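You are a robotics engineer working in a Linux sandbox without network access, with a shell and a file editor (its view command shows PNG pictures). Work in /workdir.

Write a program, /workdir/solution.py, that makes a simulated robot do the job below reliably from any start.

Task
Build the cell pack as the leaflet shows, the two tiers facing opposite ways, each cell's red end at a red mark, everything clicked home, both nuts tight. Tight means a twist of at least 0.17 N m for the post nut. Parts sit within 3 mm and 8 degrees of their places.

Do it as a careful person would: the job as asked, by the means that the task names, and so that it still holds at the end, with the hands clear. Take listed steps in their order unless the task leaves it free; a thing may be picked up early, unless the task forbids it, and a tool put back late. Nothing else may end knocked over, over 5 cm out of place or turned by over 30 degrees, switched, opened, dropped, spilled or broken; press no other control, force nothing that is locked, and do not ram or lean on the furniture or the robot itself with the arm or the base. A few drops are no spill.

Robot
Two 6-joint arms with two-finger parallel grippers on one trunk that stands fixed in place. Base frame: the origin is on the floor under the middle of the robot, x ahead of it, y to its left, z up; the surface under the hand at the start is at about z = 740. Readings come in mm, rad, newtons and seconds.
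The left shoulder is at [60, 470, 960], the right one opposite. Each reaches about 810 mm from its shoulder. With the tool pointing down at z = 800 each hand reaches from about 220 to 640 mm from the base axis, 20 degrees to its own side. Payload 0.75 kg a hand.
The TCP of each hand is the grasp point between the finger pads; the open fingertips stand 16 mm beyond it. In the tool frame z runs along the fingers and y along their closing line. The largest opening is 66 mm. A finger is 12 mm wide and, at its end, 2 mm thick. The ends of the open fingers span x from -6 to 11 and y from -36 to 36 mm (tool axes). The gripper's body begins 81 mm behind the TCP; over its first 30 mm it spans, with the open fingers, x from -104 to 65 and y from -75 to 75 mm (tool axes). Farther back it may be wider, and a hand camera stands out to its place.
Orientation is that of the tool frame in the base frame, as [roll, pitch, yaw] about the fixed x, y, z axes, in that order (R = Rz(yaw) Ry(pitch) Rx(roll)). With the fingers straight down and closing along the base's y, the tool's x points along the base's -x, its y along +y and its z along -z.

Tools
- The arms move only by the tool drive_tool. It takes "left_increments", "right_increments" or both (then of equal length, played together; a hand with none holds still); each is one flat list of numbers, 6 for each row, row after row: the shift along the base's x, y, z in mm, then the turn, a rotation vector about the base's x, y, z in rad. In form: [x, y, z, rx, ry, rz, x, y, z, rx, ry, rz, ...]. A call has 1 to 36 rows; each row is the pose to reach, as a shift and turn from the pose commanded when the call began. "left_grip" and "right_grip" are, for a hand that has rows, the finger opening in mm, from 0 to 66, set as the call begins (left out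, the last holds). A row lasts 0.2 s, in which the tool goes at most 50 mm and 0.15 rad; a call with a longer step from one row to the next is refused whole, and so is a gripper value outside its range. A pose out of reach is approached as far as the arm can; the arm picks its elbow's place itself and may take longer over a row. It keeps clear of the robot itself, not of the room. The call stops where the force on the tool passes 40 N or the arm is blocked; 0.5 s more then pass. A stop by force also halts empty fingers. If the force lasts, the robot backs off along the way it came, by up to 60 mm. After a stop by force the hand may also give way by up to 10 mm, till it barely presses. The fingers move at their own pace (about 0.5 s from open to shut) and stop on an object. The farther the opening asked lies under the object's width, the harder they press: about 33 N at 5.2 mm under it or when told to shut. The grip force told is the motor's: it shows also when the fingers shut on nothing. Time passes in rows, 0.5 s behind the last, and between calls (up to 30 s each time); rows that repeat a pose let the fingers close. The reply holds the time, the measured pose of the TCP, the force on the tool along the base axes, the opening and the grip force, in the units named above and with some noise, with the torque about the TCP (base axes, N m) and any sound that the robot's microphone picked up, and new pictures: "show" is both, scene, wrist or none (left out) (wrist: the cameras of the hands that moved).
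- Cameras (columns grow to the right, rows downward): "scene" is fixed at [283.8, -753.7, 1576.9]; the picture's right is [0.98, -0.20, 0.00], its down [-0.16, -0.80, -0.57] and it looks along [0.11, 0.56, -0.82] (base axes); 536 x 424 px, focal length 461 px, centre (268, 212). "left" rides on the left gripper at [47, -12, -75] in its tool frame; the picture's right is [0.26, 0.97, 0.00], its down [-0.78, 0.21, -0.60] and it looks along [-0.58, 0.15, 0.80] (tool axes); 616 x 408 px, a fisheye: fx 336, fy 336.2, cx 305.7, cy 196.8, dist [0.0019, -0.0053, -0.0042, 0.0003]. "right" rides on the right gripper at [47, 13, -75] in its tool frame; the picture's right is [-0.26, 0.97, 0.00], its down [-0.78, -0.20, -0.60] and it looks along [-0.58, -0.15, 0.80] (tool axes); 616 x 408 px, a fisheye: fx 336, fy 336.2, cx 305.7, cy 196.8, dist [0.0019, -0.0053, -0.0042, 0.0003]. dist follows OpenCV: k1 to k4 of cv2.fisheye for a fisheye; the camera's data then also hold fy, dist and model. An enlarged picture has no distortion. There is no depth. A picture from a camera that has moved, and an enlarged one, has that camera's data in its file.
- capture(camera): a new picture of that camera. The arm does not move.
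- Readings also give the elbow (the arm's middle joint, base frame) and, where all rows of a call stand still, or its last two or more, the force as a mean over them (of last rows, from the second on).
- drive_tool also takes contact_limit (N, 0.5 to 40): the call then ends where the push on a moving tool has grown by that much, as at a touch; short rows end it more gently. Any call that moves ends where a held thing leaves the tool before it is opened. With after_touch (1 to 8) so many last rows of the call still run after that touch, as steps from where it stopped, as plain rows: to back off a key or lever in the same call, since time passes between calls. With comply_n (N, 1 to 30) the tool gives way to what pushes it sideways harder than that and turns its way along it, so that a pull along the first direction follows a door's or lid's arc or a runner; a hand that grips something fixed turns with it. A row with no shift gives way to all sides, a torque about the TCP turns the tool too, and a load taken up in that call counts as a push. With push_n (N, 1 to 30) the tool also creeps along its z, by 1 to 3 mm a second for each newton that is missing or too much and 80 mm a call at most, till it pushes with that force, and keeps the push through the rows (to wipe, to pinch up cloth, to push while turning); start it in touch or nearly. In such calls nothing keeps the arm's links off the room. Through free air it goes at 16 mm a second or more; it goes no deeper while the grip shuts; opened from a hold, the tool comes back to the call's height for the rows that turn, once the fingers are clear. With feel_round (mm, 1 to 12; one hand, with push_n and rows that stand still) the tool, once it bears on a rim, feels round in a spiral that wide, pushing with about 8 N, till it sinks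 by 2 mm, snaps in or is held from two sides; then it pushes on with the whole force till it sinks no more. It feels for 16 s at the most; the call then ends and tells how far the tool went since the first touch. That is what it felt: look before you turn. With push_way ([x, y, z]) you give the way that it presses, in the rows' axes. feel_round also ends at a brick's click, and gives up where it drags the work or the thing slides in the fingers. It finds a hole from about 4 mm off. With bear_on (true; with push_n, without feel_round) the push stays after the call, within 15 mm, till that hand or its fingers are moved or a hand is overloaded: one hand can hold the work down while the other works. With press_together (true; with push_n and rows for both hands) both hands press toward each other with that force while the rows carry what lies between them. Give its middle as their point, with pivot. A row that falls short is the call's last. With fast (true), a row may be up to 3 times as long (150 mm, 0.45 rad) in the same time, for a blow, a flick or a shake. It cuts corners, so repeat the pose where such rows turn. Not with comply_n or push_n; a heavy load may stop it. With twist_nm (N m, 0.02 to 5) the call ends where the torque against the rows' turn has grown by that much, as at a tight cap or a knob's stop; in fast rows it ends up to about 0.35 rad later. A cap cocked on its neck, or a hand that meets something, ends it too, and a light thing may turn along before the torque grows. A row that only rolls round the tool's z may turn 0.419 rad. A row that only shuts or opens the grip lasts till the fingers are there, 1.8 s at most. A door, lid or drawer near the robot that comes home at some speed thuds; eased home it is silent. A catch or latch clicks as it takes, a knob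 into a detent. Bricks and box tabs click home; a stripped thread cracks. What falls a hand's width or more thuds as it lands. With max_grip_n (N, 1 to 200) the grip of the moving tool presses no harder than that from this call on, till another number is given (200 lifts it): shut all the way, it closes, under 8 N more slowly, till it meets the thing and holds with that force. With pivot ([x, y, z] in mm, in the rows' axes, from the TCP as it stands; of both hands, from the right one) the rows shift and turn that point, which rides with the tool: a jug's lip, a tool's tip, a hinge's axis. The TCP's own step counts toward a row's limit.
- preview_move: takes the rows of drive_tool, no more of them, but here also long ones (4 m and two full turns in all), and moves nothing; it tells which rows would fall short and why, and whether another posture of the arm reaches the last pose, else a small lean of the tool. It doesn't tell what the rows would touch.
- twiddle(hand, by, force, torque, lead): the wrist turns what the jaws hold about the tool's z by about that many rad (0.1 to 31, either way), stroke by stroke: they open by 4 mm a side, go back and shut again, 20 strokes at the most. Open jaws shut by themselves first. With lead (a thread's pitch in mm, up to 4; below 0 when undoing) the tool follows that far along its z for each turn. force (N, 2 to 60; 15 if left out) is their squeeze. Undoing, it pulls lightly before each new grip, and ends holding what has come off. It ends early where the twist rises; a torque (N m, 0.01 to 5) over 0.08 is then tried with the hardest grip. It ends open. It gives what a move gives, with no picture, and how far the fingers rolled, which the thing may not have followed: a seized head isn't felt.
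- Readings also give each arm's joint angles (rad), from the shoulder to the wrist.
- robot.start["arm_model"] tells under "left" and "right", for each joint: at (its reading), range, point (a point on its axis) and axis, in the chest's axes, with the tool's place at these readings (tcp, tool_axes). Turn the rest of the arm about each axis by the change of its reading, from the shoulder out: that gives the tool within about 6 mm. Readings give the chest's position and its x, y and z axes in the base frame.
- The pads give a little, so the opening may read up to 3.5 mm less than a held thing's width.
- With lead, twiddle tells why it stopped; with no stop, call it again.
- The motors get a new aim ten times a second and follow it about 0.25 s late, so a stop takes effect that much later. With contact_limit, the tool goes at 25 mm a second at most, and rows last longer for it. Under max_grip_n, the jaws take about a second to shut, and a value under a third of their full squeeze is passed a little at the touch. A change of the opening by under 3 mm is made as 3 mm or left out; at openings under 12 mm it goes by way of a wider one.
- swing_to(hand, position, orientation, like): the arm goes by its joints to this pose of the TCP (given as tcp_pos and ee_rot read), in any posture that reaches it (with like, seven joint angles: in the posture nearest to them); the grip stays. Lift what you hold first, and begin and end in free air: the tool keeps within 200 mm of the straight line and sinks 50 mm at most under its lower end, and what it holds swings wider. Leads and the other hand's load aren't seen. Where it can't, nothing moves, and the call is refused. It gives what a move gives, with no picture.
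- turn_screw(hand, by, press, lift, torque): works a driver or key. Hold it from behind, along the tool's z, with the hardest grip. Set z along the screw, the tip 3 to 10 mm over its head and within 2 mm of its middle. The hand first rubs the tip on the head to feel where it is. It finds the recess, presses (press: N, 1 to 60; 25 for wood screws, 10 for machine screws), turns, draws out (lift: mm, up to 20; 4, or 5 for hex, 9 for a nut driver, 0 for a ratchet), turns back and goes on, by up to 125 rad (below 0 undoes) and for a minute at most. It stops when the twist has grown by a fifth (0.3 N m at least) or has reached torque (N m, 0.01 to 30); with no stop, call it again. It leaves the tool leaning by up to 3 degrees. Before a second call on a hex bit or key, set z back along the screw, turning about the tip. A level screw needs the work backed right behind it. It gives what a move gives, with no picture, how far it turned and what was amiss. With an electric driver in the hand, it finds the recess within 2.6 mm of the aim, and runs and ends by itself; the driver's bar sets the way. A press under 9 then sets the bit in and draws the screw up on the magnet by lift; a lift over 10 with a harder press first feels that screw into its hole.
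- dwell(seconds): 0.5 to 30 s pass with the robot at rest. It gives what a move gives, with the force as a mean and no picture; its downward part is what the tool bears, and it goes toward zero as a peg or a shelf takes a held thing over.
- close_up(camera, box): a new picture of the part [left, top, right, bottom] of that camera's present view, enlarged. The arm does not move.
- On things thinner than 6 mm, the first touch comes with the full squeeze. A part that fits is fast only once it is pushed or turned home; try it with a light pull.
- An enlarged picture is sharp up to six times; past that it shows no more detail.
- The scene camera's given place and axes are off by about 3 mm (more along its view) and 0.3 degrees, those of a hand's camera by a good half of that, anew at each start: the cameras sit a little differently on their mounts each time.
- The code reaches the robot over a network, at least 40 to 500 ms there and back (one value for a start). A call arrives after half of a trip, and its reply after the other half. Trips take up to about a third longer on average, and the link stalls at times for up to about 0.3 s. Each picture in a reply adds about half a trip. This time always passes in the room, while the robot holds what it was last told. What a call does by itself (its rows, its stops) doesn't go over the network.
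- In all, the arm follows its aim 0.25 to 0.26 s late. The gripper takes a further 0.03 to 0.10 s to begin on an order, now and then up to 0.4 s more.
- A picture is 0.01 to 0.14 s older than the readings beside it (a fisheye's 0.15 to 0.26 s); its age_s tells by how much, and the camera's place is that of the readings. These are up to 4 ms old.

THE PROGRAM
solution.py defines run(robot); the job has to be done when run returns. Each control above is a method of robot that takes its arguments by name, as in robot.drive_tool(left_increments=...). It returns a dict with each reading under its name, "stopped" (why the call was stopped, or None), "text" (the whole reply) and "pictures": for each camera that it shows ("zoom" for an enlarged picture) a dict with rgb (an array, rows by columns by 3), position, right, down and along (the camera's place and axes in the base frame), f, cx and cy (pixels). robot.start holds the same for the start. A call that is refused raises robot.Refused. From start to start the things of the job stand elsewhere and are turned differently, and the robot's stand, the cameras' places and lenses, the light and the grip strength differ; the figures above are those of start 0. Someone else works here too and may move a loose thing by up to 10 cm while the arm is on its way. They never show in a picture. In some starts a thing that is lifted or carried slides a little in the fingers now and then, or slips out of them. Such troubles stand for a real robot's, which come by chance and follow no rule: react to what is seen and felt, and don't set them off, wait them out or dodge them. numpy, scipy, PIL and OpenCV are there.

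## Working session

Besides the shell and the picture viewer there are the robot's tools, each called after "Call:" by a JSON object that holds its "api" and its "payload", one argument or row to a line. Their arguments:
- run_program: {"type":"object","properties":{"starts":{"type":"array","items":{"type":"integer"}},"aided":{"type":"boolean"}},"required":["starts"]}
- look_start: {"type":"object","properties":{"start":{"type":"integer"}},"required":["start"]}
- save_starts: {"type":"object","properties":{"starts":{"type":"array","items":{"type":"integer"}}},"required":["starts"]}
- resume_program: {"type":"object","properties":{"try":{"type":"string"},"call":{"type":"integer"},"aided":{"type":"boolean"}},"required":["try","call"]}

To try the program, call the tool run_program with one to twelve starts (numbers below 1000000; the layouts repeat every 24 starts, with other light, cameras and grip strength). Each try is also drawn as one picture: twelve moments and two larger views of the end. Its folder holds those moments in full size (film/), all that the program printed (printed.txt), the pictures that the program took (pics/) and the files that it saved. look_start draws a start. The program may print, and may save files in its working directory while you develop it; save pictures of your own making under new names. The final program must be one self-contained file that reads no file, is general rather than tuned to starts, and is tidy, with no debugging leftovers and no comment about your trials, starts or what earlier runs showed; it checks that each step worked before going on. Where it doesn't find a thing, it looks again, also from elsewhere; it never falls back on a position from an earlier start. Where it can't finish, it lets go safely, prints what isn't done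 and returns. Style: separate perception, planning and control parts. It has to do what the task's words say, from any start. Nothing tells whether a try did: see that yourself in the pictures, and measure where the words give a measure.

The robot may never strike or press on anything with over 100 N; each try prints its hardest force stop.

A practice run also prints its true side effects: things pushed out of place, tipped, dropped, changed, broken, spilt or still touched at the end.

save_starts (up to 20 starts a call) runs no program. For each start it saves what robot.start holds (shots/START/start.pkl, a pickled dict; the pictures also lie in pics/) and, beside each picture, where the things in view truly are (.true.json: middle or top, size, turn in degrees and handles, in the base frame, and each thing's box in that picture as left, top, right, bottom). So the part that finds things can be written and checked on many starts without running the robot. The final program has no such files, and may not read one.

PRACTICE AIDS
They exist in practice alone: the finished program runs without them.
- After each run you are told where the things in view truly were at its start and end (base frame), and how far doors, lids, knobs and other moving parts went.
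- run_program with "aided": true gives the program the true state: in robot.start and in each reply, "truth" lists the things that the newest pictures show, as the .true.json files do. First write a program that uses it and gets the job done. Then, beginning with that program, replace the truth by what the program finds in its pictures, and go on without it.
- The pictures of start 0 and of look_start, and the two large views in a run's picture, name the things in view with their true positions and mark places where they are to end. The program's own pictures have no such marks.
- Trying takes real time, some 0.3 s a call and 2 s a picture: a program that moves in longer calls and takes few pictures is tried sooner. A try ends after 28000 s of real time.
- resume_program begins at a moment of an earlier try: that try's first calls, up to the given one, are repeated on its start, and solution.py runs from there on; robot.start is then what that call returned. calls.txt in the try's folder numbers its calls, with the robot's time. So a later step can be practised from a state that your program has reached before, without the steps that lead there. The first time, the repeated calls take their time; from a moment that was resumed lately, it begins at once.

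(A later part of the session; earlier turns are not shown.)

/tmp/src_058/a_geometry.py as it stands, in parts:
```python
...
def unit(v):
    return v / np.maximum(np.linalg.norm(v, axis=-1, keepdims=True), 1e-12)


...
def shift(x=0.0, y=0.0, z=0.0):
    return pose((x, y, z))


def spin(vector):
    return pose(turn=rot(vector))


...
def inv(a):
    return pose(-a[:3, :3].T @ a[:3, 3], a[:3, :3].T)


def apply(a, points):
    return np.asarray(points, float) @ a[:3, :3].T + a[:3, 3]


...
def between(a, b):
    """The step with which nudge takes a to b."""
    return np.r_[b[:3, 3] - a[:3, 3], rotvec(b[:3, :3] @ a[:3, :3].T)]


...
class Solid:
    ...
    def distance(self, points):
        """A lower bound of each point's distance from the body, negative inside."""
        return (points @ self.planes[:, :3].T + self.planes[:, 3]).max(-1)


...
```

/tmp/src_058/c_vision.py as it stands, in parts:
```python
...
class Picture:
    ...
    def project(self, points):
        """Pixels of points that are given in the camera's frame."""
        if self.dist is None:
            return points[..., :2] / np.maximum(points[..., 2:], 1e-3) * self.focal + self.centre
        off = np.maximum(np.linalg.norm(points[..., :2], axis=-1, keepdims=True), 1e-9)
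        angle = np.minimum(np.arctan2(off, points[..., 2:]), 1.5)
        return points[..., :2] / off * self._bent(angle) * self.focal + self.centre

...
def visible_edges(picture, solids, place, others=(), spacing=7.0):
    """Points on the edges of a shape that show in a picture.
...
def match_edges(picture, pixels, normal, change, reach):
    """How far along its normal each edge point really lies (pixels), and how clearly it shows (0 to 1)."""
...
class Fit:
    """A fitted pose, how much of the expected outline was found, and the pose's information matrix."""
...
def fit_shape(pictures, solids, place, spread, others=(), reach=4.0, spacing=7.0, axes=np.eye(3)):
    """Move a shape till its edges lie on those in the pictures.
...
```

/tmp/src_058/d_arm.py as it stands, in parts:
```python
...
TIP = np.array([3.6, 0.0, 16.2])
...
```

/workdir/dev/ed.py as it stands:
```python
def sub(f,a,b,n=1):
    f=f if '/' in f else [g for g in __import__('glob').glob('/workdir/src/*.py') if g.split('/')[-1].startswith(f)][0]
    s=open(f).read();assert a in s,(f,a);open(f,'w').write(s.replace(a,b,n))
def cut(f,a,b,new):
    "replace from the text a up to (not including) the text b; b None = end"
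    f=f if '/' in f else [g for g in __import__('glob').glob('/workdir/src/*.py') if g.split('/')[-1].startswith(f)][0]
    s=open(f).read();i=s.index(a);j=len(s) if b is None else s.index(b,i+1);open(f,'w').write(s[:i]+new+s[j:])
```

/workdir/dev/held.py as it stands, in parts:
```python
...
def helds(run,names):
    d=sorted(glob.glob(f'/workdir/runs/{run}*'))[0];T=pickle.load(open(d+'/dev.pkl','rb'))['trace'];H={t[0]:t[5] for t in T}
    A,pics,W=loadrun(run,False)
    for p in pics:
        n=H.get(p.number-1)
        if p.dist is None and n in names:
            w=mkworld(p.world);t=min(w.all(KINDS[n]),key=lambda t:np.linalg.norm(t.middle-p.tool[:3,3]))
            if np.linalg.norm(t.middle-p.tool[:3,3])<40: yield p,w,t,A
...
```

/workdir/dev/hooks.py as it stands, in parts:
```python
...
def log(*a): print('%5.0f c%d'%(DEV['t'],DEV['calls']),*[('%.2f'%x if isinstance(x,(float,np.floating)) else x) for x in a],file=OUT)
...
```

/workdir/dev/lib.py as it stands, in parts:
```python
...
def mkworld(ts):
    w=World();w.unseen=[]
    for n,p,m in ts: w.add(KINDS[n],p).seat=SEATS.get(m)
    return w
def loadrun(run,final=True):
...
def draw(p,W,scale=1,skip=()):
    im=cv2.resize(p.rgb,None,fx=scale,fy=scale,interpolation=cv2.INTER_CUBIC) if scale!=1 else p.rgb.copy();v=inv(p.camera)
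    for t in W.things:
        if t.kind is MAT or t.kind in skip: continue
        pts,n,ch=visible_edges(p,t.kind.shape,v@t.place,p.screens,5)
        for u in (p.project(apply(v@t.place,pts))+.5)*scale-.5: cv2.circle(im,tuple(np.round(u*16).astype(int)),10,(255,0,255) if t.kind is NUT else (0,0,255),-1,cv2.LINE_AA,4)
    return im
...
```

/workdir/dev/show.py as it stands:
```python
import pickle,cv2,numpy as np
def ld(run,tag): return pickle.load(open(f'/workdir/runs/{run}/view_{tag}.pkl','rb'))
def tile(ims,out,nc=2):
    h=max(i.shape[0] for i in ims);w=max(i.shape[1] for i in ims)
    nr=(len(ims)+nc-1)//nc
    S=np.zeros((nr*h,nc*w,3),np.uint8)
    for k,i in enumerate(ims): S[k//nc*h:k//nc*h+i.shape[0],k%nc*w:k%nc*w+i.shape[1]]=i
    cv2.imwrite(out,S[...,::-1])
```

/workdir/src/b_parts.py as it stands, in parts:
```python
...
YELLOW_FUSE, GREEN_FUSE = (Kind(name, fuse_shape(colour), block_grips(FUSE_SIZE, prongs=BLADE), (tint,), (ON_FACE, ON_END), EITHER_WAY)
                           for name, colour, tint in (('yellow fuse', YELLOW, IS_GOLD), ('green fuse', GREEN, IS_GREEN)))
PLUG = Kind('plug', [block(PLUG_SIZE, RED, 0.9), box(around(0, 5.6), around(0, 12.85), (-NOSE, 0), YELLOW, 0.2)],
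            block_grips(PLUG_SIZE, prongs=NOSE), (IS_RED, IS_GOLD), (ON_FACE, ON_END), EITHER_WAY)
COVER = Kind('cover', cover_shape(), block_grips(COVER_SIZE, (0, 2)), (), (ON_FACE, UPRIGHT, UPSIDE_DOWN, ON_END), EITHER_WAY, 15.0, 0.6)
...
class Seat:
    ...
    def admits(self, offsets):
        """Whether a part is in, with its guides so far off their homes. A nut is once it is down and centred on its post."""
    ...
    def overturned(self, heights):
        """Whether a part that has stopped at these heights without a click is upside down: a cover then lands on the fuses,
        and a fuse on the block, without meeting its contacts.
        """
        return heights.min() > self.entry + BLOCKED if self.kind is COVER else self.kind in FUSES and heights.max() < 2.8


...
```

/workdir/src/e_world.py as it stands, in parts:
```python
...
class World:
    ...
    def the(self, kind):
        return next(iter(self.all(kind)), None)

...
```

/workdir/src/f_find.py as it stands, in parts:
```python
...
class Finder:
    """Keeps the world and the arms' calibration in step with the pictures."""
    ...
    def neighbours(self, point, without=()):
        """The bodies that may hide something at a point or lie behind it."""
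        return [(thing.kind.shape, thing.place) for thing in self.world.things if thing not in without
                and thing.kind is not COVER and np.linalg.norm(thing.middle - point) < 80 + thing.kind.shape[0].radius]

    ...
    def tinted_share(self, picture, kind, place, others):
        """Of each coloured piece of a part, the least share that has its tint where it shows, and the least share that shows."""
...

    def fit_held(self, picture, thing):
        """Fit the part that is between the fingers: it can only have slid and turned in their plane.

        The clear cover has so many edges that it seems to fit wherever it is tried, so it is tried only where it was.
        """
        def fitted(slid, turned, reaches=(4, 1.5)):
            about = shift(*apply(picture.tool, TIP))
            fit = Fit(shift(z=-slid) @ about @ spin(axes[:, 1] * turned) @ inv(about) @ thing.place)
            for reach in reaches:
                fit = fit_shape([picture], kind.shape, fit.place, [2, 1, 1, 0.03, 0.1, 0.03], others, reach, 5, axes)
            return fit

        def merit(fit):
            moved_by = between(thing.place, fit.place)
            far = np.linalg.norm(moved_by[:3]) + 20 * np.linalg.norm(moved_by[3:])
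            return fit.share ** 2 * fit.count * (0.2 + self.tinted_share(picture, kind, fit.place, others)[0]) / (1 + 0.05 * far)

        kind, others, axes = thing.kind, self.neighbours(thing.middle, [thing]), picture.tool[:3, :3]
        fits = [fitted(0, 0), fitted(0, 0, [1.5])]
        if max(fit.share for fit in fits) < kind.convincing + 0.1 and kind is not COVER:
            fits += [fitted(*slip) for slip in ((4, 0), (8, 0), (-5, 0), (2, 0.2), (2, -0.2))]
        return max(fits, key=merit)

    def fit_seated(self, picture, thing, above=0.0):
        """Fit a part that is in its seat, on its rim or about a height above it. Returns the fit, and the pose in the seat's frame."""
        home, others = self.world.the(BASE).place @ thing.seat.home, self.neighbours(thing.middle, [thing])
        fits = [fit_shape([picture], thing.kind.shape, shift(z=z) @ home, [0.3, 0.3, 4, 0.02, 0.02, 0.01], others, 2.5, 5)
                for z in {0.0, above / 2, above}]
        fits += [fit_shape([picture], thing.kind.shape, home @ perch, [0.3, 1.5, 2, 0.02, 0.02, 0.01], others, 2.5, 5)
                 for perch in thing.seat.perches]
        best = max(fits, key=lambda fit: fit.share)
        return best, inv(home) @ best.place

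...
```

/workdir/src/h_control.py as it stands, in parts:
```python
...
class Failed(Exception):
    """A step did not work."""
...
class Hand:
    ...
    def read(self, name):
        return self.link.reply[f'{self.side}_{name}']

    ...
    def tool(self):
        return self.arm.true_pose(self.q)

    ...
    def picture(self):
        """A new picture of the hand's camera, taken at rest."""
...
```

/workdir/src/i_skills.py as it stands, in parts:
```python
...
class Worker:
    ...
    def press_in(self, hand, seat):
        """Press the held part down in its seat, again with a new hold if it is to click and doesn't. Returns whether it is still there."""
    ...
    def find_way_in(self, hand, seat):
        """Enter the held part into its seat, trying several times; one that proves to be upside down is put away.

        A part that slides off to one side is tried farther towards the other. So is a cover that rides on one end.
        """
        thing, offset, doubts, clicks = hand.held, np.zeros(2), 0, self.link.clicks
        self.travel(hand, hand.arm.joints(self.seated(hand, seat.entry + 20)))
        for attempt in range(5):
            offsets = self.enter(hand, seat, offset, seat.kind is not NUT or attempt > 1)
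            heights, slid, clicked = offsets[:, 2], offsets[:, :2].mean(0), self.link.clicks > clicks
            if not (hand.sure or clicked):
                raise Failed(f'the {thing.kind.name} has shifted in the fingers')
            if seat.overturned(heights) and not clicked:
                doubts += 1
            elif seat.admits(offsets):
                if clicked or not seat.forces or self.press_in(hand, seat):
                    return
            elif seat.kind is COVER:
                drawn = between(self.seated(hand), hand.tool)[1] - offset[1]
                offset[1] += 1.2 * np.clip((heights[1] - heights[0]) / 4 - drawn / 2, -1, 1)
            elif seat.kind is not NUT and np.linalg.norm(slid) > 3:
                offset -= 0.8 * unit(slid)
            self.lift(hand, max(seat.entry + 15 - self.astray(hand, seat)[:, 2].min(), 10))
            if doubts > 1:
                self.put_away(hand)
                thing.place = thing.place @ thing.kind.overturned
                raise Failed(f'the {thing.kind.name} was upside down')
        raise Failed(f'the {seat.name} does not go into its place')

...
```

```bash
cd /workdir; cat dev/held.py dev/held5.py | head -60; cat > /tmp/t.py <<'E'
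exec(open('/workdir/dev/lib.py').read())
def six(a,b): return between(a,b)*[1,1,1,57.3,57.3,57.3]
A,pics,W=loadrun('058_start123',False)
p=[p for p in pics if p.number==1191][0];w=mkworld(p.world);t=w.the(PLUG);t.held=True;F=Finder(w,[p.arm])
kind,others,axes=t.kind,F.neighbours(t.middle,[t]),p.tool[:3,:3];about=shift(*apply(p.tool,TIP));R=np.kron(np.eye(2),axes.T);ims=[];P=t.place
for slid,turned,reaches in ((0,0,()),(0,0,(4,1.5)),(0,0,(1.5,)),(4,0,(4,1.5)),(8,0,(4,1.5)),(-5,0,(4,1.5)),(2,.2,(4,1.5)),(2,-.2,(4,1.5))):
    fit=Fit(shift(z=-slid)@about@spin(axes[:,1]*turned)@inv(about)@P)
    for r in reaches: fit=fit_shape([p],kind.shape,fit.place,[2,1,1,.03,.1,.03],others,r,5,axes)
    print(slid,turned,reaches,'%.2f %d'%(fit.share,fit.count),R@six(P,fit.place),'world',(fit.place-P)[:3,3],F.tinted_share(p,kind,fit.place,others))
    t.place=fit.place;v=World();v.things=[t];ims.append(cv2.resize(draw(p,v),(460,460))[60:400,60:400])
cv2.imwrite('/workdir/v/a.png',np.vstack([np.hstack(ims[:4]),np.hstack(ims[4:])])[...,::-1])
E
python3 /tmp/t.py
```

```text
# held.py KIND RUN... : every hypothesis of the held fits
exec(open('/workdir/dev/lib.py').read())
def helds(run,names):
    d=sorted(glob.glob(f'/workdir/runs/{run}*'))[0];T=pickle.load(open(d+'/dev.pkl','rb'))['trace'];H={t[0]:t[5] for t in T}
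    A,pics,W=loadrun(run,False)
    for p in pics:
        n=H.get(p.number-1)
        if p.dist is None and n in names:
            w=mkworld(p.world);t=min(w.all(KINDS[n]),key=lambda t:np.linalg.norm(t.middle-p.tool[:3,3]))
            if np.linalg.norm(t.middle-p.tool[:3,3])<40: yield p,w,t,A
if __name__=='__main__':
  out=[]
  for run in [r.split('/')[-1] for a in sys.argv[2:] for r in sorted(glob.glob(f'/workdir/runs/{a}*'))]:
    for p,w,t,A in helds(run,sys.argv[1].split(',')):
        p._channels=None;out.append((run,{k:v for k,v in p.__dict__.items() if k!='png'},w.things.index(t)))
  import copy
  for run,d,k in out: d['arm']=(d['arm'].side,d['arm'].given_mount,d['arm'].errors);d['screens']=None;d['rgb']=cv2.imencode('.png',d['rgb'])[1]
  pickle.dump(out,open('/tmp/held_%s.pkl'%sys.argv[1][:4],'wb'));print(len(out))
exec(open('/workdir/dev/held2.py').read().split("if __name__")[0])
S=[];last=None
for run,p,w,t in loadheld(globals().get('HELD','gree')):
    G=[int(l.split()[1][1:]) for l in open(f'/workdir/runs/{run}/log.txt') if 'grasp miss' in l]
    key=(run,t.kind.name,max(g for g in G if g<p.number))
    if not S or S[-1][0]!=key: S.append((key,[]))
    last=p.number;S[-1][1].append((p,w,t))
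def evaluate(fitter,show=1.0,n=2):
    out=[]
    for key,seq in S:
        if len(seq)<3: continue
        L0=inv(seq[0][0].tool)@seq[0][2].place;row=[]
        for p,w,t in seq[:n]:
            keep=t.place;t.place=p.tool@L0;f=fitter(Finder(w,[p.arm]),p,t);d=inv(t.place)@f.place;t.place=keep
            s=np.sign((inv(L0)[:3,2])[0]);tip=apply(d,(0,0,-BLADE))-(0,0,-BLADE)
            row.append([f.share,s*tip[0],tip[2],s*six(np.eye(4),d)[4]])
        out.append((key,np.array(row)))
    for col in ('yellow','green'):
        a=np.array([r for k,r in out if col in k[1]]);d=a[:,1]-a[:,0]
        print(col,len(a),'share',a[...,0].mean().round(2),'median',np.median(a[...,1:],(0,1)),'mad',np.median(np.abs(a[...,1:]-np.median(a[...,1:],(0,1))),(0,1)),'rms step',np.sqrt((d[:,1:]**2).mean(0)))
    for k,r in out:
        if np.abs(r[:,1]).max()>show or np.abs(r[:,3]).max()>2.5: print('  ',k[0][:3],k[0][9:],k[1][:1],*r)
if __name__=='__main__': evaluate(lambda F,p,t:F.fit_held(p,t))
0 0 () 0.00 0 [0. 0. 0. 0. 0. 0.] world [0. 0. 0.] (0.7880457366899439, 1.0)
0 0 (4, 1.5) 0.61 68 [2.48 0.07 0.95 0.39 1.22 0.11] world [ 2.43 -0.14  1.07] (0.9448112540039015, 1.0)
0 0 (1.5,) 0.62 69 [ 1.44  0.07  0.41  0.05  0.44 -0.01] world [ 1.32 -0.11  0.72] (0.8901591074687464, 1.0)
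4 0 (4, 1.5) 0.68 46 [-5.78  0.24  2.48  0.32  4.69 -0.33] world [-2.38 -0.16 -5.83] (0.3368497634880539, 1.0)
8 0 (4, 1.5) 0.65 45 [-7.97  2.06  5.79  1.81  2.92  0.71] world [-1.66 -2.   -9.72] (0.3049055393080174, np.float64(0.8703703703703703))
-5 0 (4, 1.5) 0.88 73 [ 5.91  1.05 -2.79  1.1   7.82  0.54] world [ 2.22 -1.12  6.14] (0.9059654098969919, 1.0)
2 0.2 (4, 1.5) 0.60 38 [-0.96  4.39  3.28  3.23 25.43  2.22] world [ 1.49 -4.44 -3.01] (0.3597860406118706, np.float64(0.6790123456790124))
2 -0.2 (4, 1.5) 0.50 69 [ -2.79  -0.52  -1.18  -0.31 -24.75  -0.12] world [-2.79  0.61 -1.12] (0.5413602981716394, 1.0)
```

View /workdir/v/a.png

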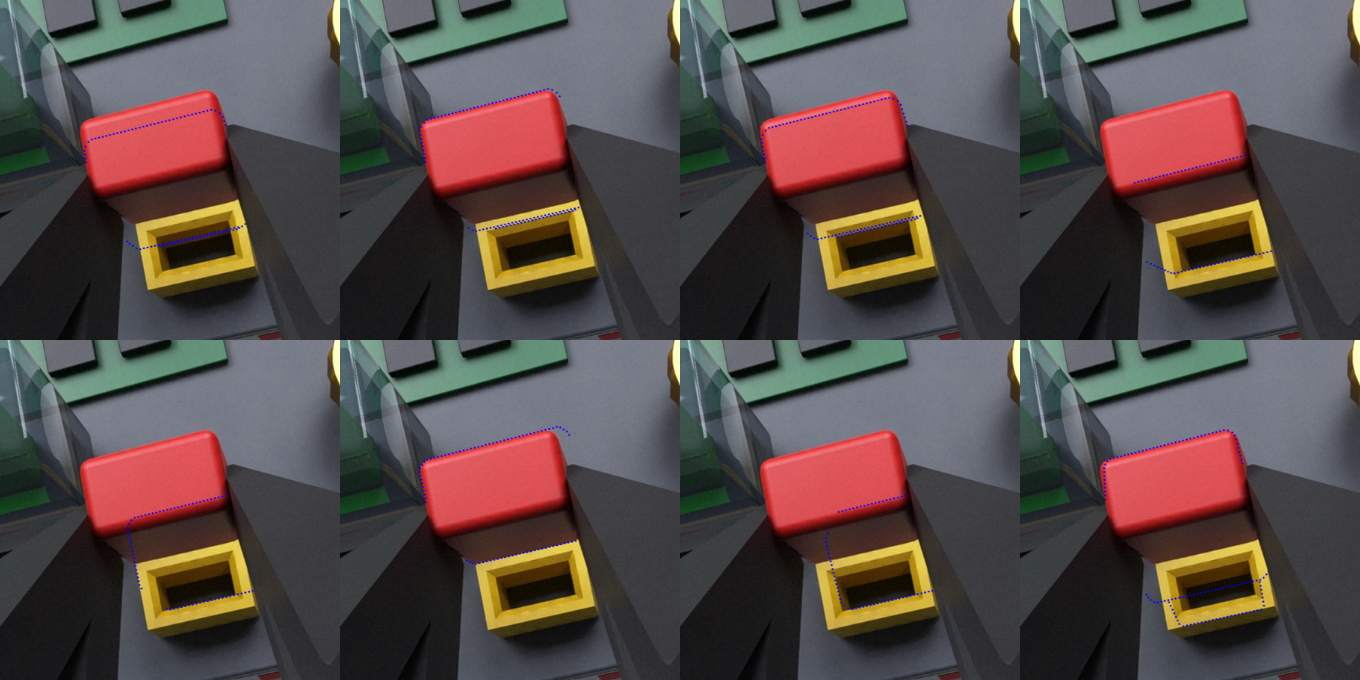

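```bash
cd /workdir; cp -r src /tmp/src_pre59; cat > /tmp/e2.py <<'E'
exec(open('/workdir/dev/ed.py').read())
cut('f','''    def fit_held(self, picture, thing):''','''    def fit_seated(''','''    def fit_held(self, picture, thing):
        """Fit the part that is between the fingers: it can only have slid and turned in their plane.

        Its distance shows poorly, so a fit that is far off is tried again at the old distance. The clear cover has so many
        edges that it seems to fit wherever it is tried, so it is tried only where it was.
        """
        def fitted(place, reaches=(4, 1.5)):
            for reach in reaches:
                fit = fit_shape([picture], kind.shape, place, [2, 1, 1, 0.03, 0.1, 0.03], others, reach, 5, axes)
                place = fit.place
            return fit

        def merit(fit):
            moved_by = between(thing.place, fit.place)
            far = np.linalg.norm(moved_by[:3]) + 20 * np.linalg.norm(moved_by[3:])
            return fit.share ** 2 * fit.count * (0.2 + self.tinted_share(picture, kind, fit.place, others)[0]) / (1 + 0.05 * far)

        kind, others, axes = thing.kind, self.neighbours(thing.middle, [thing]), picture.tool[:3, :3]
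        fits = [fitted(thing.place), fitted(thing.place, [1.5])]
        if max(fit.share for fit in fits) < kind.convincing + 0.1 and kind is not COVER:
            about = shift(*apply(picture.tool, TIP))
            fits += [fitted(shift(z=-slid) @ about @ spin(axes[:, 1] * turned) @ inv(about) @ thing.place)
                     for slid, turned in ((4, 0), (8, 0), (-5, 0), (2, 0.2), (2, -0.2))]
            best = max(fits, key=merit).place
            middle = apply(best, kind.shape[0].middle)
            sight = unit(middle - picture.camera[:3, 3])
            fits.append(fitted(shift(*sight * (sight @ (thing.middle - middle))) @ best, [1.5]))
        return max(fits, key=merit)

''')
sub('i','''            heights, slid, clicked = offsets[:, 2], offsets[:, :2].mean(0), self.link.clicks > clicks
            if not (hand.sure or clicked):
                raise Failed(f'the {thing.kind.name} has shifted in the fingers')
            if seat.overturned(heights) and not clicked:
                doubts += 1
            elif seat.admits(offsets):
                if clicked or not seat.forces or self.press_in(hand, seat):
                    return
''','''            heights, slid = offsets[:, 2], offsets[:, :2].mean(0)
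            if seat.clicks and self.link.clicks > clicks:
                return
            if not hand.sure:
                raise Failed(f'the {thing.kind.name} has shifted in the fingers')
            if seat.overturned(heights):
                doubts += 1
            elif seat.admits(offsets):
                if not seat.forces or self.press_in(hand, seat):
                    return
''')
E
python3 /tmp/e2.py; cat > dev/hc.py <<'E'
# hc.py RUN... : held fits that differ between the saved source and the present one
exec(open('/workdir/dev/held.py').read().split("if __name__")[0])
import textwrap
s=open('/tmp/src_pre59/f_find.py').read();exec(textwrap.dedent(s[s.index('    def fit_held'):s.index('    def fit_seated')]).replace('def fit_held','def old_fit'))
def six(a,b): return between(a,b)*[1,1,1,57.3,57.3,57.3]
for run in [r.split('/')[-1] for a in sys.argv[1:] for r in sorted(glob.glob(f'/workdir/runs/{a}*'))]:
    L={int(l.split()[1][1:]):l for l in open(f'/workdir/runs/{run}/log.txt') if '  held ' in l}
    big={n for n,l in L.items() if np.abs(np.array(l.split('[')[1].split(']')[0].split(),float)[:3]).max()>2.0}
    if not big: continue
    for p,w,t,A in helds(run,('plug','green fuse','yellow fuse','nut','cell')):
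        if p.number not in big: continue
        t.held=True;F=Finder(w,[p.arm]);a,b=old_fit(F,p,t),F.fit_held(p,t);R=np.kron(np.eye(2),p.tool[:3,:3].T)
        print(run[:3],run[9:],p.number,t.kind.name,'%.2f %d'%(a.share,a.count),(a.place-t.place)[:3,3],'' if np.abs(a.place-b.place).max()<.01 else '=> %.2f %d %s'%(b.share,b.count,(b.place-t.place)[:3,3]),flush=True)
E
timeout 560 python3 dev/hc.py 058 051 | tail -70
```

```text
058 120 989 yellow fuse 0.62 146 [ 3.3  -0.09 -0.99] 
058 121 554 cell 0.86 183 [ 0.45 -0.28  2.18] 
058 122 583 cell 0.89 151 [ 2.11  0.21 -2.17] 
058 123 635 cell 0.92 172 [1.91 0.64 2.42] 
058 123 1191 plug 0.88 73 [ 2.22 -1.12  6.14] 
058 125 260 plug 0.81 134 [-0.2   0.03  2.05] 
058 125 1003 nut 0.68 132 [-0.65 -0.9  -6.5 ] 
058 125 1237 green fuse 0.71 191 [-0.48  0.52  2.3 ] => 0.74 182 [ 0.58 -0.84  0.89]
058 125 1358 plug 0.81 132 [0.04 0.46 2.23] 
058 126 1072 green fuse 0.81 66 [-1.95  0.2  -1.07] 
058 128 1022 green fuse 0.78 82 [ 1.07  0.28 -2.84] 
058 128 1030 green fuse 0.97 58 [-1.46 -0.14  3.5 ] 
058 129 1126 green fuse 0.80 109 [ 1.13  0.82 -3.16] 
058 131 485 cell 0.86 159 [-0.38 -0.06 -2.35] 
051 100 1223 plug 0.99 138 [-0.03 -0.01 -2.28] 
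051 102 591 cell 0.88 155 [-0.35 -0.34 -4.29] 
051 107 1124 yellow fuse 0.99 113 [-1.63  0.5  -1.57] 
051 107 1148 green fuse 0.91 58 [ 2.25 -0.22  1.69] 
051 107 1168 green fuse 0.99 65 [ 1.86 -0.28  3.17] 
051 109 1112 green fuse 0.90 60 [-1.07 -0.99  3.82] 
051 111 1083 green fuse 0.97 162 [2.87 0.11 0.14] 
051 116 917 nut 0.83 178 [ 0.54  0.03 -2.29] 
051 118 327 cell 0.94 171 [ 0.07 -0.42 -1.85] 
051 118 1090 green fuse 0.75 93 [ 1.13  0.06 -2.7 ] 
051 119 746 nut 0.80 174 [-0.44 -0.29 -2.9 ] 
051 96 434 cell 0.98 204 [ 0.57 -1.   -2.62] 
051 96 1151 green fuse 0.88 194 [ 3.35  0.09 -0.09] 
051 96 1173 green fuse 0.38 71 [-1.25  0.54  2.78] => 0.59 101 [0.69 0.04 1.48]
051 96 1178 green fuse 0.37 50 [-0.04 -0.19  5.  ] => 0.41 53 [ 1.46 -0.31  4.74]
051 96 1182 green fuse 0.29 63 [0.58 0.3  4.93] 
051 96 1186 green fuse 0.29 64 [ 0.81 -0.21  5.04] 
051 96 1208 green fuse 0.23 54 [-0.14 -0.41  5.  ] => 0.24 57 [ 0.99 -0.67  4.83]
051 96 1212 green fuse 0.28 61 [ 0.42 -0.01  4.92] => 0.28 65 [ 2.27 -0.33  4.67]
051 96 1221 green fuse 0.37 49 [ 0.06 -0.02  5.  ] 
051 96 1230 green fuse 0.28 48 [-4.02 -0.29 -6.42] => 0.30 50 [-4.54 -0.34 -2.93]
051 96 1238 green fuse 0.25 45 [-3.21  0.25 -2.01] => 0.25 45 [-3.38  0.22 -0.93]
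051 96 1245 green fuse 0.12 38 [-2.26  0.88 -1.43] => 0.12 39 [-2.4   0.94 -0.59]
051 96 1252 green fuse 0.13 31 [-3.23 -0.    2.97] => 0.13 31 [-2.59  0.53 -0.91]
051 96 1259 green fuse 0.12 29 [-2.2   0.01 -5.29] => 0.12 31 [-2.88 -0.42 -2.92]
051 96 1266 green fuse 0.14 31 [-3.25  0.02  2.97] => 0.14 33 [-2.59  0.49 -0.93]
051 96 1273 green fuse 0.13 30 [-3.21 -0.    2.99] 
051 96 1280 green fuse 0.13 30 [-3.21 -0.01  2.97] 
051 96 1287 green fuse 0.13 31 [-3.24 -0.08  2.95] 
051 96 1294 green fuse 0.13 29 [-3.26 -0.02  2.94] => 0.13 32 [-2.59  0.44 -0.93]
051 99 939 yellow fuse 0.92 182 [ 0.3  -0.35 -3.05] 
```

```bash
cd /workdir; cat > /tmp/t.py <<'E'
exec(open('/workdir/dev/lib.py').read())
def six(a,b): return between(a,b)*[1,1,1,57.3,57.3,57.3]
A,pics,W=loadrun('058_start123',False)
p=[p for p in pics if p.number==1191][0];w=mkworld(p.world);t=w.the(PLUG);t.held=True;F=Finder(w,[p.arm])
kind,others,axes=t.kind,F.neighbours(t.middle,[t]),p.tool[:3,:3];R=np.kron(np.eye(2),axes.T);ims=[];P=t.place;M=t.middle
best=F.fit_held(p,t).place;middle=apply(best,kind.shape[0].middle);sight=unit(middle-p.camera[:3,3]);print(sight,sight@(M-middle))
for d in (0,2,4,6.3):
  for reaches in ((),(1.5,)):
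    fit=Fit(shift(*sight*d)@best)
    for r in reaches: fit=fit_shape([p],kind.shape,fit.place,[2,1,1,.03,.1,.03],others,r,5,axes)
    print(d,reaches,'%.2f %d'%(fit.share,fit.count),R@six(P,fit.place),'world',(fit.place-P)[:3,3],F.tinted_share(p,kind,fit.place,others))
    t.place=fit.place;v=World();v.things=[t];ims.append(cv2.resize(draw(p,v),(700,700))[160:500,140:480])
cv2.imwrite('/workdir/v/a.png',np.vstack([np.hstack(ims[::2]),np.hstack(ims[1::2])])[...,::-1])
E
python3 /tmp/t.py
```

```text
[ 0.33  0.1  -0.94] 5.523554422995582
0 () 0.00 0 [ 5.91  1.05 -2.79  1.1   7.82  0.54] world [ 2.22 -1.12  6.14] (0.9059654098969919, 1.0)
0 (1.5,) 0.58 48 [ 5.86  1.07 -2.79  1.06  7.64  0.48] world [ 2.18 -1.14  6.1 ] (0.9096371992318718, 1.0)
2 () 0.00 0 [ 5.06  0.83 -0.99  1.1   7.82  0.54] world [ 2.88 -0.92  4.26] (0.9017927008278576, 1.0)
2 (1.5,) 0.59 48 [ 4.93  0.63 -1.07  1.04  6.78  0.45] world [ 2.73 -0.72  4.22] (0.9254848309505133, 1.0)
4 () 0.00 0 [4.21 0.6  0.8  1.1  7.82 0.54] world [ 3.54 -0.71  2.38] (0.9093777995303641, 1.0)
4 (1.5,) 0.59 47 [4.13 0.24 0.69 0.91 6.38 0.39] world [ 3.41 -0.34  2.41] (0.9297729242639041, 1.0)
6.3 () 0.00 0 [3.22 0.34 2.87 1.1  7.82 0.54] world [ 4.3  -0.47  0.23] (0.9309099671649345, 1.0)
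6.3 (1.5,) 0.64 49 [ 2.91 -0.29  2.79  0.79  5.02  0.32] world [4.03 0.17 0.06] (0.9519522767743946, 1.0)
```

View /workdir/v/a.png

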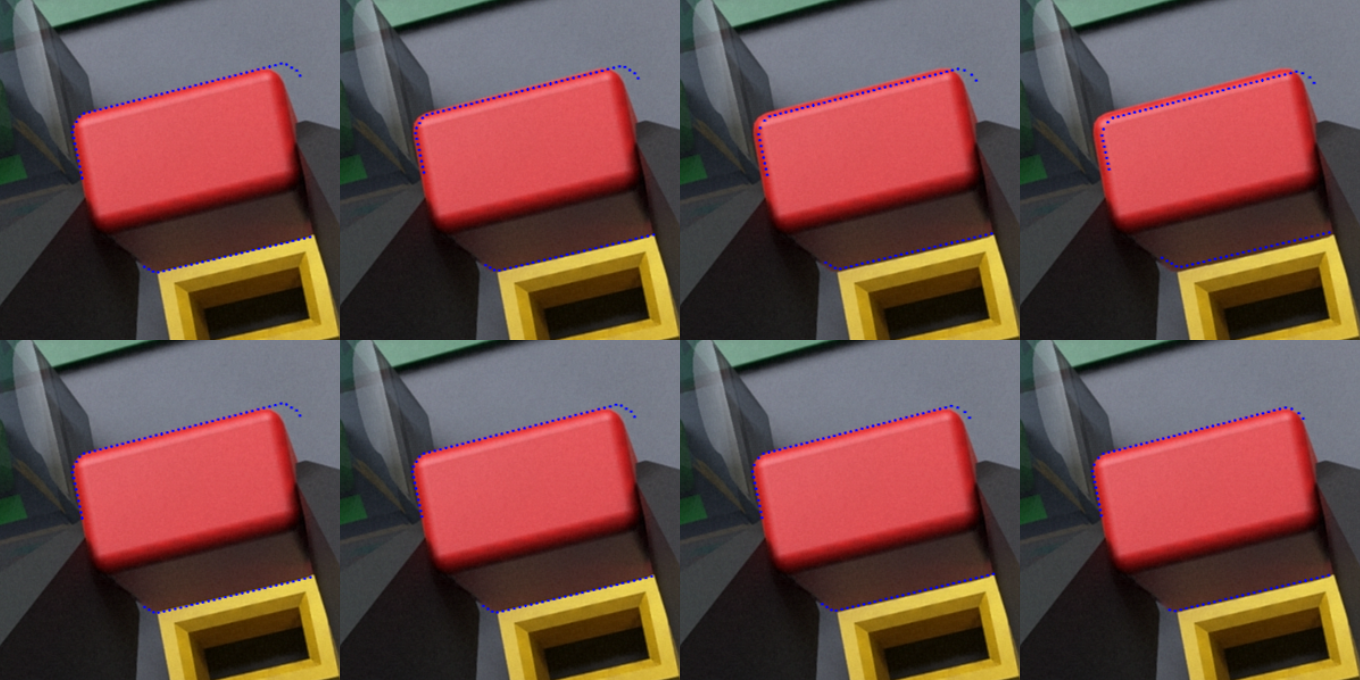

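```bash
cd /workdir; sed -n '/^def visible_edges/,/^class Fit/p' src/c_vision.py; cat >> /tmp/t.py <<'E'
v=inv(p.camera)
for place in (best,fit.place):
    pts,n,ch=visible_edges(p,kind.shape,v@place,[(s,v@a) for s,a in others]+p.screens,5);px=p.project(apply(v@place,pts));o,c,ti=match_edges(p,px,n,ch,2.5)
    k=np.flatnonzero(pts[:,2]<3)[::3];print(np.c_[pts[k],px[k],o[k],c[k],ti[k],ch[k]])
E
python3 /tmp/t.py | tail -32
```

```text
def visible_edges(picture, solids, place, others=(), spacing=7.0):
    """Points on the edges of a shape that show in a picture.

    `place` and the poses in `others` are in the camera's frame. Returns the points (shape's frame),
    the edges' normals in the picture and the change of colour that is expected across them. Steel may look light or dark.
    """
    edges = np.concatenate([solid.edges for solid in solids if solid.traced])
    sight = edges[:, 0] - inv(place)[:3, 3]
    front = np.einsum('ij,ikj->ik', sight, edges[:, 2:]) < 0
    sharp = np.einsum('ij,ij->i', edges[:, 2], edges[:, 3]) < 0.5
    edges = edges[(front[:, 0] != front[:, 1]) | (sharp & front[:, 0])]
    ends = apply(place, edges[:, :2])
    length = np.linalg.norm(np.diff(picture.project(ends), axis=1)[:, 0], axis=1)
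    counts = np.where((length > 2.5) & (ends[:, :, 2].min(1) > 5), np.clip(length / spacing, 1, 60), 0).astype(int)
    which = np.repeat(np.arange(len(edges)), counts)
    part = (np.arange(len(which)) - np.repeat(np.cumsum(counts) - counts, counts) + 0.5) / counts[which]
    along = edges[which, 1] - edges[which, 0]
    points = edges[which, 0] + along * part[:, None]
    pixels = picture.project(apply(place, points))
    keep = picture.inside(pixels, 4)
    points, pixels, along = points[keep], pixels[keep], along[keep]
    tangent = unit(picture.project(apply(place, points + 0.1 * unit(along))) - pixels)
    normal = np.stack([-tangent[:, 1], tangent[:, 0]], 1)
    probes = np.concatenate([pixels + side * normal for side in (-0.8, 0.8, -3, 3)])
    depth, colour, facing = (v.reshape((4, len(points)) + v.shape[1:])
                             for v in cast([(solids, place), *others], picture.rays(probes)))
    own = np.linalg.norm(apply(place, points), axis=1)
    change = opponent(colour[1]) - opponent(colour[0])
    distinct = (np.abs(change).sum(1) > 1) | (np.einsum('ij,ij->i', facing[0], facing[1]) < 0.7)
    change[:, 0] *= np.where((colour[:2] == STEEL).all(2).any(0), 0.2, 1)
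    hidden = (colour == FINGER).all(2).any(0) | (np.maximum(depth[0], depth[1]) < own - 1) \
        | (np.abs(depth[:2] - own).min(0) > 0.012 * own + 1)
    keep = distinct & ~hidden
    return points[keep], normal[keep], change[keep]


def match_edges(picture, pixels, normal, change, reach):
    """How far along its normal each edge point really lies (pixels), and how clearly it shows (0 to 1)."""
    steps = np.arange(-np.ceil(reach) - 2, np.ceil(reach) + 3)
    tangent = np.stack([normal[:, 1], -normal[:, 0]], 1)
    grid = pixels[:, None, None] + steps[:, None, None] * normal[:, None, None] \
        + np.array([-2, 0, 2])[:, None] * tangent[:, None, None]
    profile = picture.sample(grid).mean(2)
    slope = (profile[:, 2:] - profile[:, :-2]) / 2
    tinted = np.linalg.norm(change[:, 1:], axis=1) > 45
    signed = np.abs(change[:, 0]) > 70
    by_light = np.where(signed[:, None], slope[..., 0] * np.sign(change[:, :1]), np.abs(slope[..., 0]))
    by_light = by_light - np.linalg.norm(slope[..., 1:], axis=-1)
    strength = np.where(tinted[:, None], np.einsum('ijk,ik->ij', slope[..., 1:], unit(change[:, 1:])), by_light)
    left, middle, right = strength[:, :-2], strength[:, 1:-1], strength[:, 2:]
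    clarity = np.where((middle >= left) & (middle > right) & (middle > 1.5), middle / (np.abs(middle) + 8), 0)
    best = (clarity * np.exp(-0.7 * (steps[2:-2] / reach) ** 2)).argmax(1)
    left, middle, right, clarity = (v[np.arange(len(best)), best] for v in (left, middle, right, clarity))
    offset = steps[2:-2][best] + 0.5 * (left - right) / np.minimum(left - 2 * middle + right, -1e-6)
    return np.where(clarity > 0, offset, 0), clarity, tinted


class Fit:
[ 0.33  0.1  -0.94] 5.523554422995582
0 () 0.00 0 [ 5.91  1.05 -2.79  1.1   7.82  0.54] world [ 2.22 -1.12  6.14] (0.9059654098969919, 1.0)
0 (1.5,) 0.58 48 [ 5.86  1.07 -2.79  1.06  7.64  0.48] world [ 2.18 -1.14  6.1 ] (0.9096371992318718, 1.0)
2 () 0.00 0 [ 5.06  0.83 -0.99  1.1   7.82  0.54] world [ 2.88 -0.92  4.26] (0.9017927008278576, 1.0)
2 (1.5,) 0.59 48 [ 4.93  0.63 -1.07  1.04  6.78  0.45] world [ 2.73 -0.72  4.22] (0.9254848309505133, 1.0)
4 () 0.00 0 [4.21 0.6  0.8  1.1  7.82 0.54] world [ 3.54 -0.71  2.38] (0.9093777995303641, 1.0)
4 (1.5,) 0.59 47 [4.13 0.24 0.69 0.91 6.38 0.39] world [ 3.41 -0.34  2.41] (0.9297729242639041, 1.0)
6.3 () 0.00 0 [3.22 0.34 2.87 1.1  7.82 0.54] world [ 4.3  -0.47  0.23] (0.9309099671649345, 1.0)
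6.3 (1.5,) 0.64 49 [ 2.91 -0.29  2.79  0.79  5.02  0.32] world [4.03 0.17 0.06] (0.9519522767743946, 1.0)
[[  -4.95    7.25    0.9   261.89  379.85    0.      0.      1.    -15.   -173.   -100.5 ]
 [  -4.95    5.75    0.9   276.52  376.45    0.      0.      1.    -15.   -173.   -100.5 ]
 [  -4.95    4.25    0.9   291.2   373.04    0.      0.      1.    -15.   -173.   -100.5 ]
 [  -4.95    2.75    0.9   305.94  369.62    0.      0.      1.    -15.   -173.   -100.5 ]
 [  -4.95    1.25    0.9   320.73  366.18    0.      0.      1.    -15.   -173.   -100.5 ]
 [  -4.95   -0.25    0.9   335.58  362.74    0.      0.      1.    -15.   -173.   -100.5 ]
 [  -4.95   -1.75    0.9   350.49  359.28    0.      0.      1.    -15.   -173.   -100.5 ]
 [  -4.95   -3.25    0.9   365.45  355.8     0.      0.      1.    -15.   -173.   -100.5 ]
 [  -4.95   -4.75    0.9   380.48  352.31    0.      0.      1.    -15.   -173.   -100.5 ]
 [  -4.95   -6.25    0.9   395.56  348.81    0.      0.      1.    -15.   -173.   -100.5 ]]
[[  -4.72    7.72    0.9   254.39  377.68   -0.42    0.57    1.     15.    173.    100.5 ]
 [  -4.95    6.16    0.9   269.15  376.42    0.      0.      1.    -15.   -173.   -100.5 ]
 [  -4.95    4.55    0.9   283.95  372.98    0.      0.      1.    -15.   -173.   -100.5 ]
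 [  -4.95    2.95    0.9   298.81  369.53    0.      0.      1.    -15.   -173.   -100.5 ]
 [  -4.95    1.34    0.9   313.73  366.06    0.      0.      1.    -15.   -173.   -100.5 ]
 [  -4.95   -0.27    0.9   328.71  362.58    0.      0.      1.    -15.   -173.   -100.5 ]
 [  -4.95   -1.88    0.9   343.74  359.09    0.      0.      1.    -15.   -173.   -100.5 ]
 [  -4.95   -3.48    0.9   358.84  355.58    0.      0.      1.    -15.   -173.   -100.5 ]
 [  -4.95   -5.09    0.9   374.01  352.06    0.      0.      1.    -15.   -173.   -100.5 ]
 [  -4.95   -6.7     0.9   389.23  348.52    0.      0.      1.    -15.   -173.   -100.5 ]]
```

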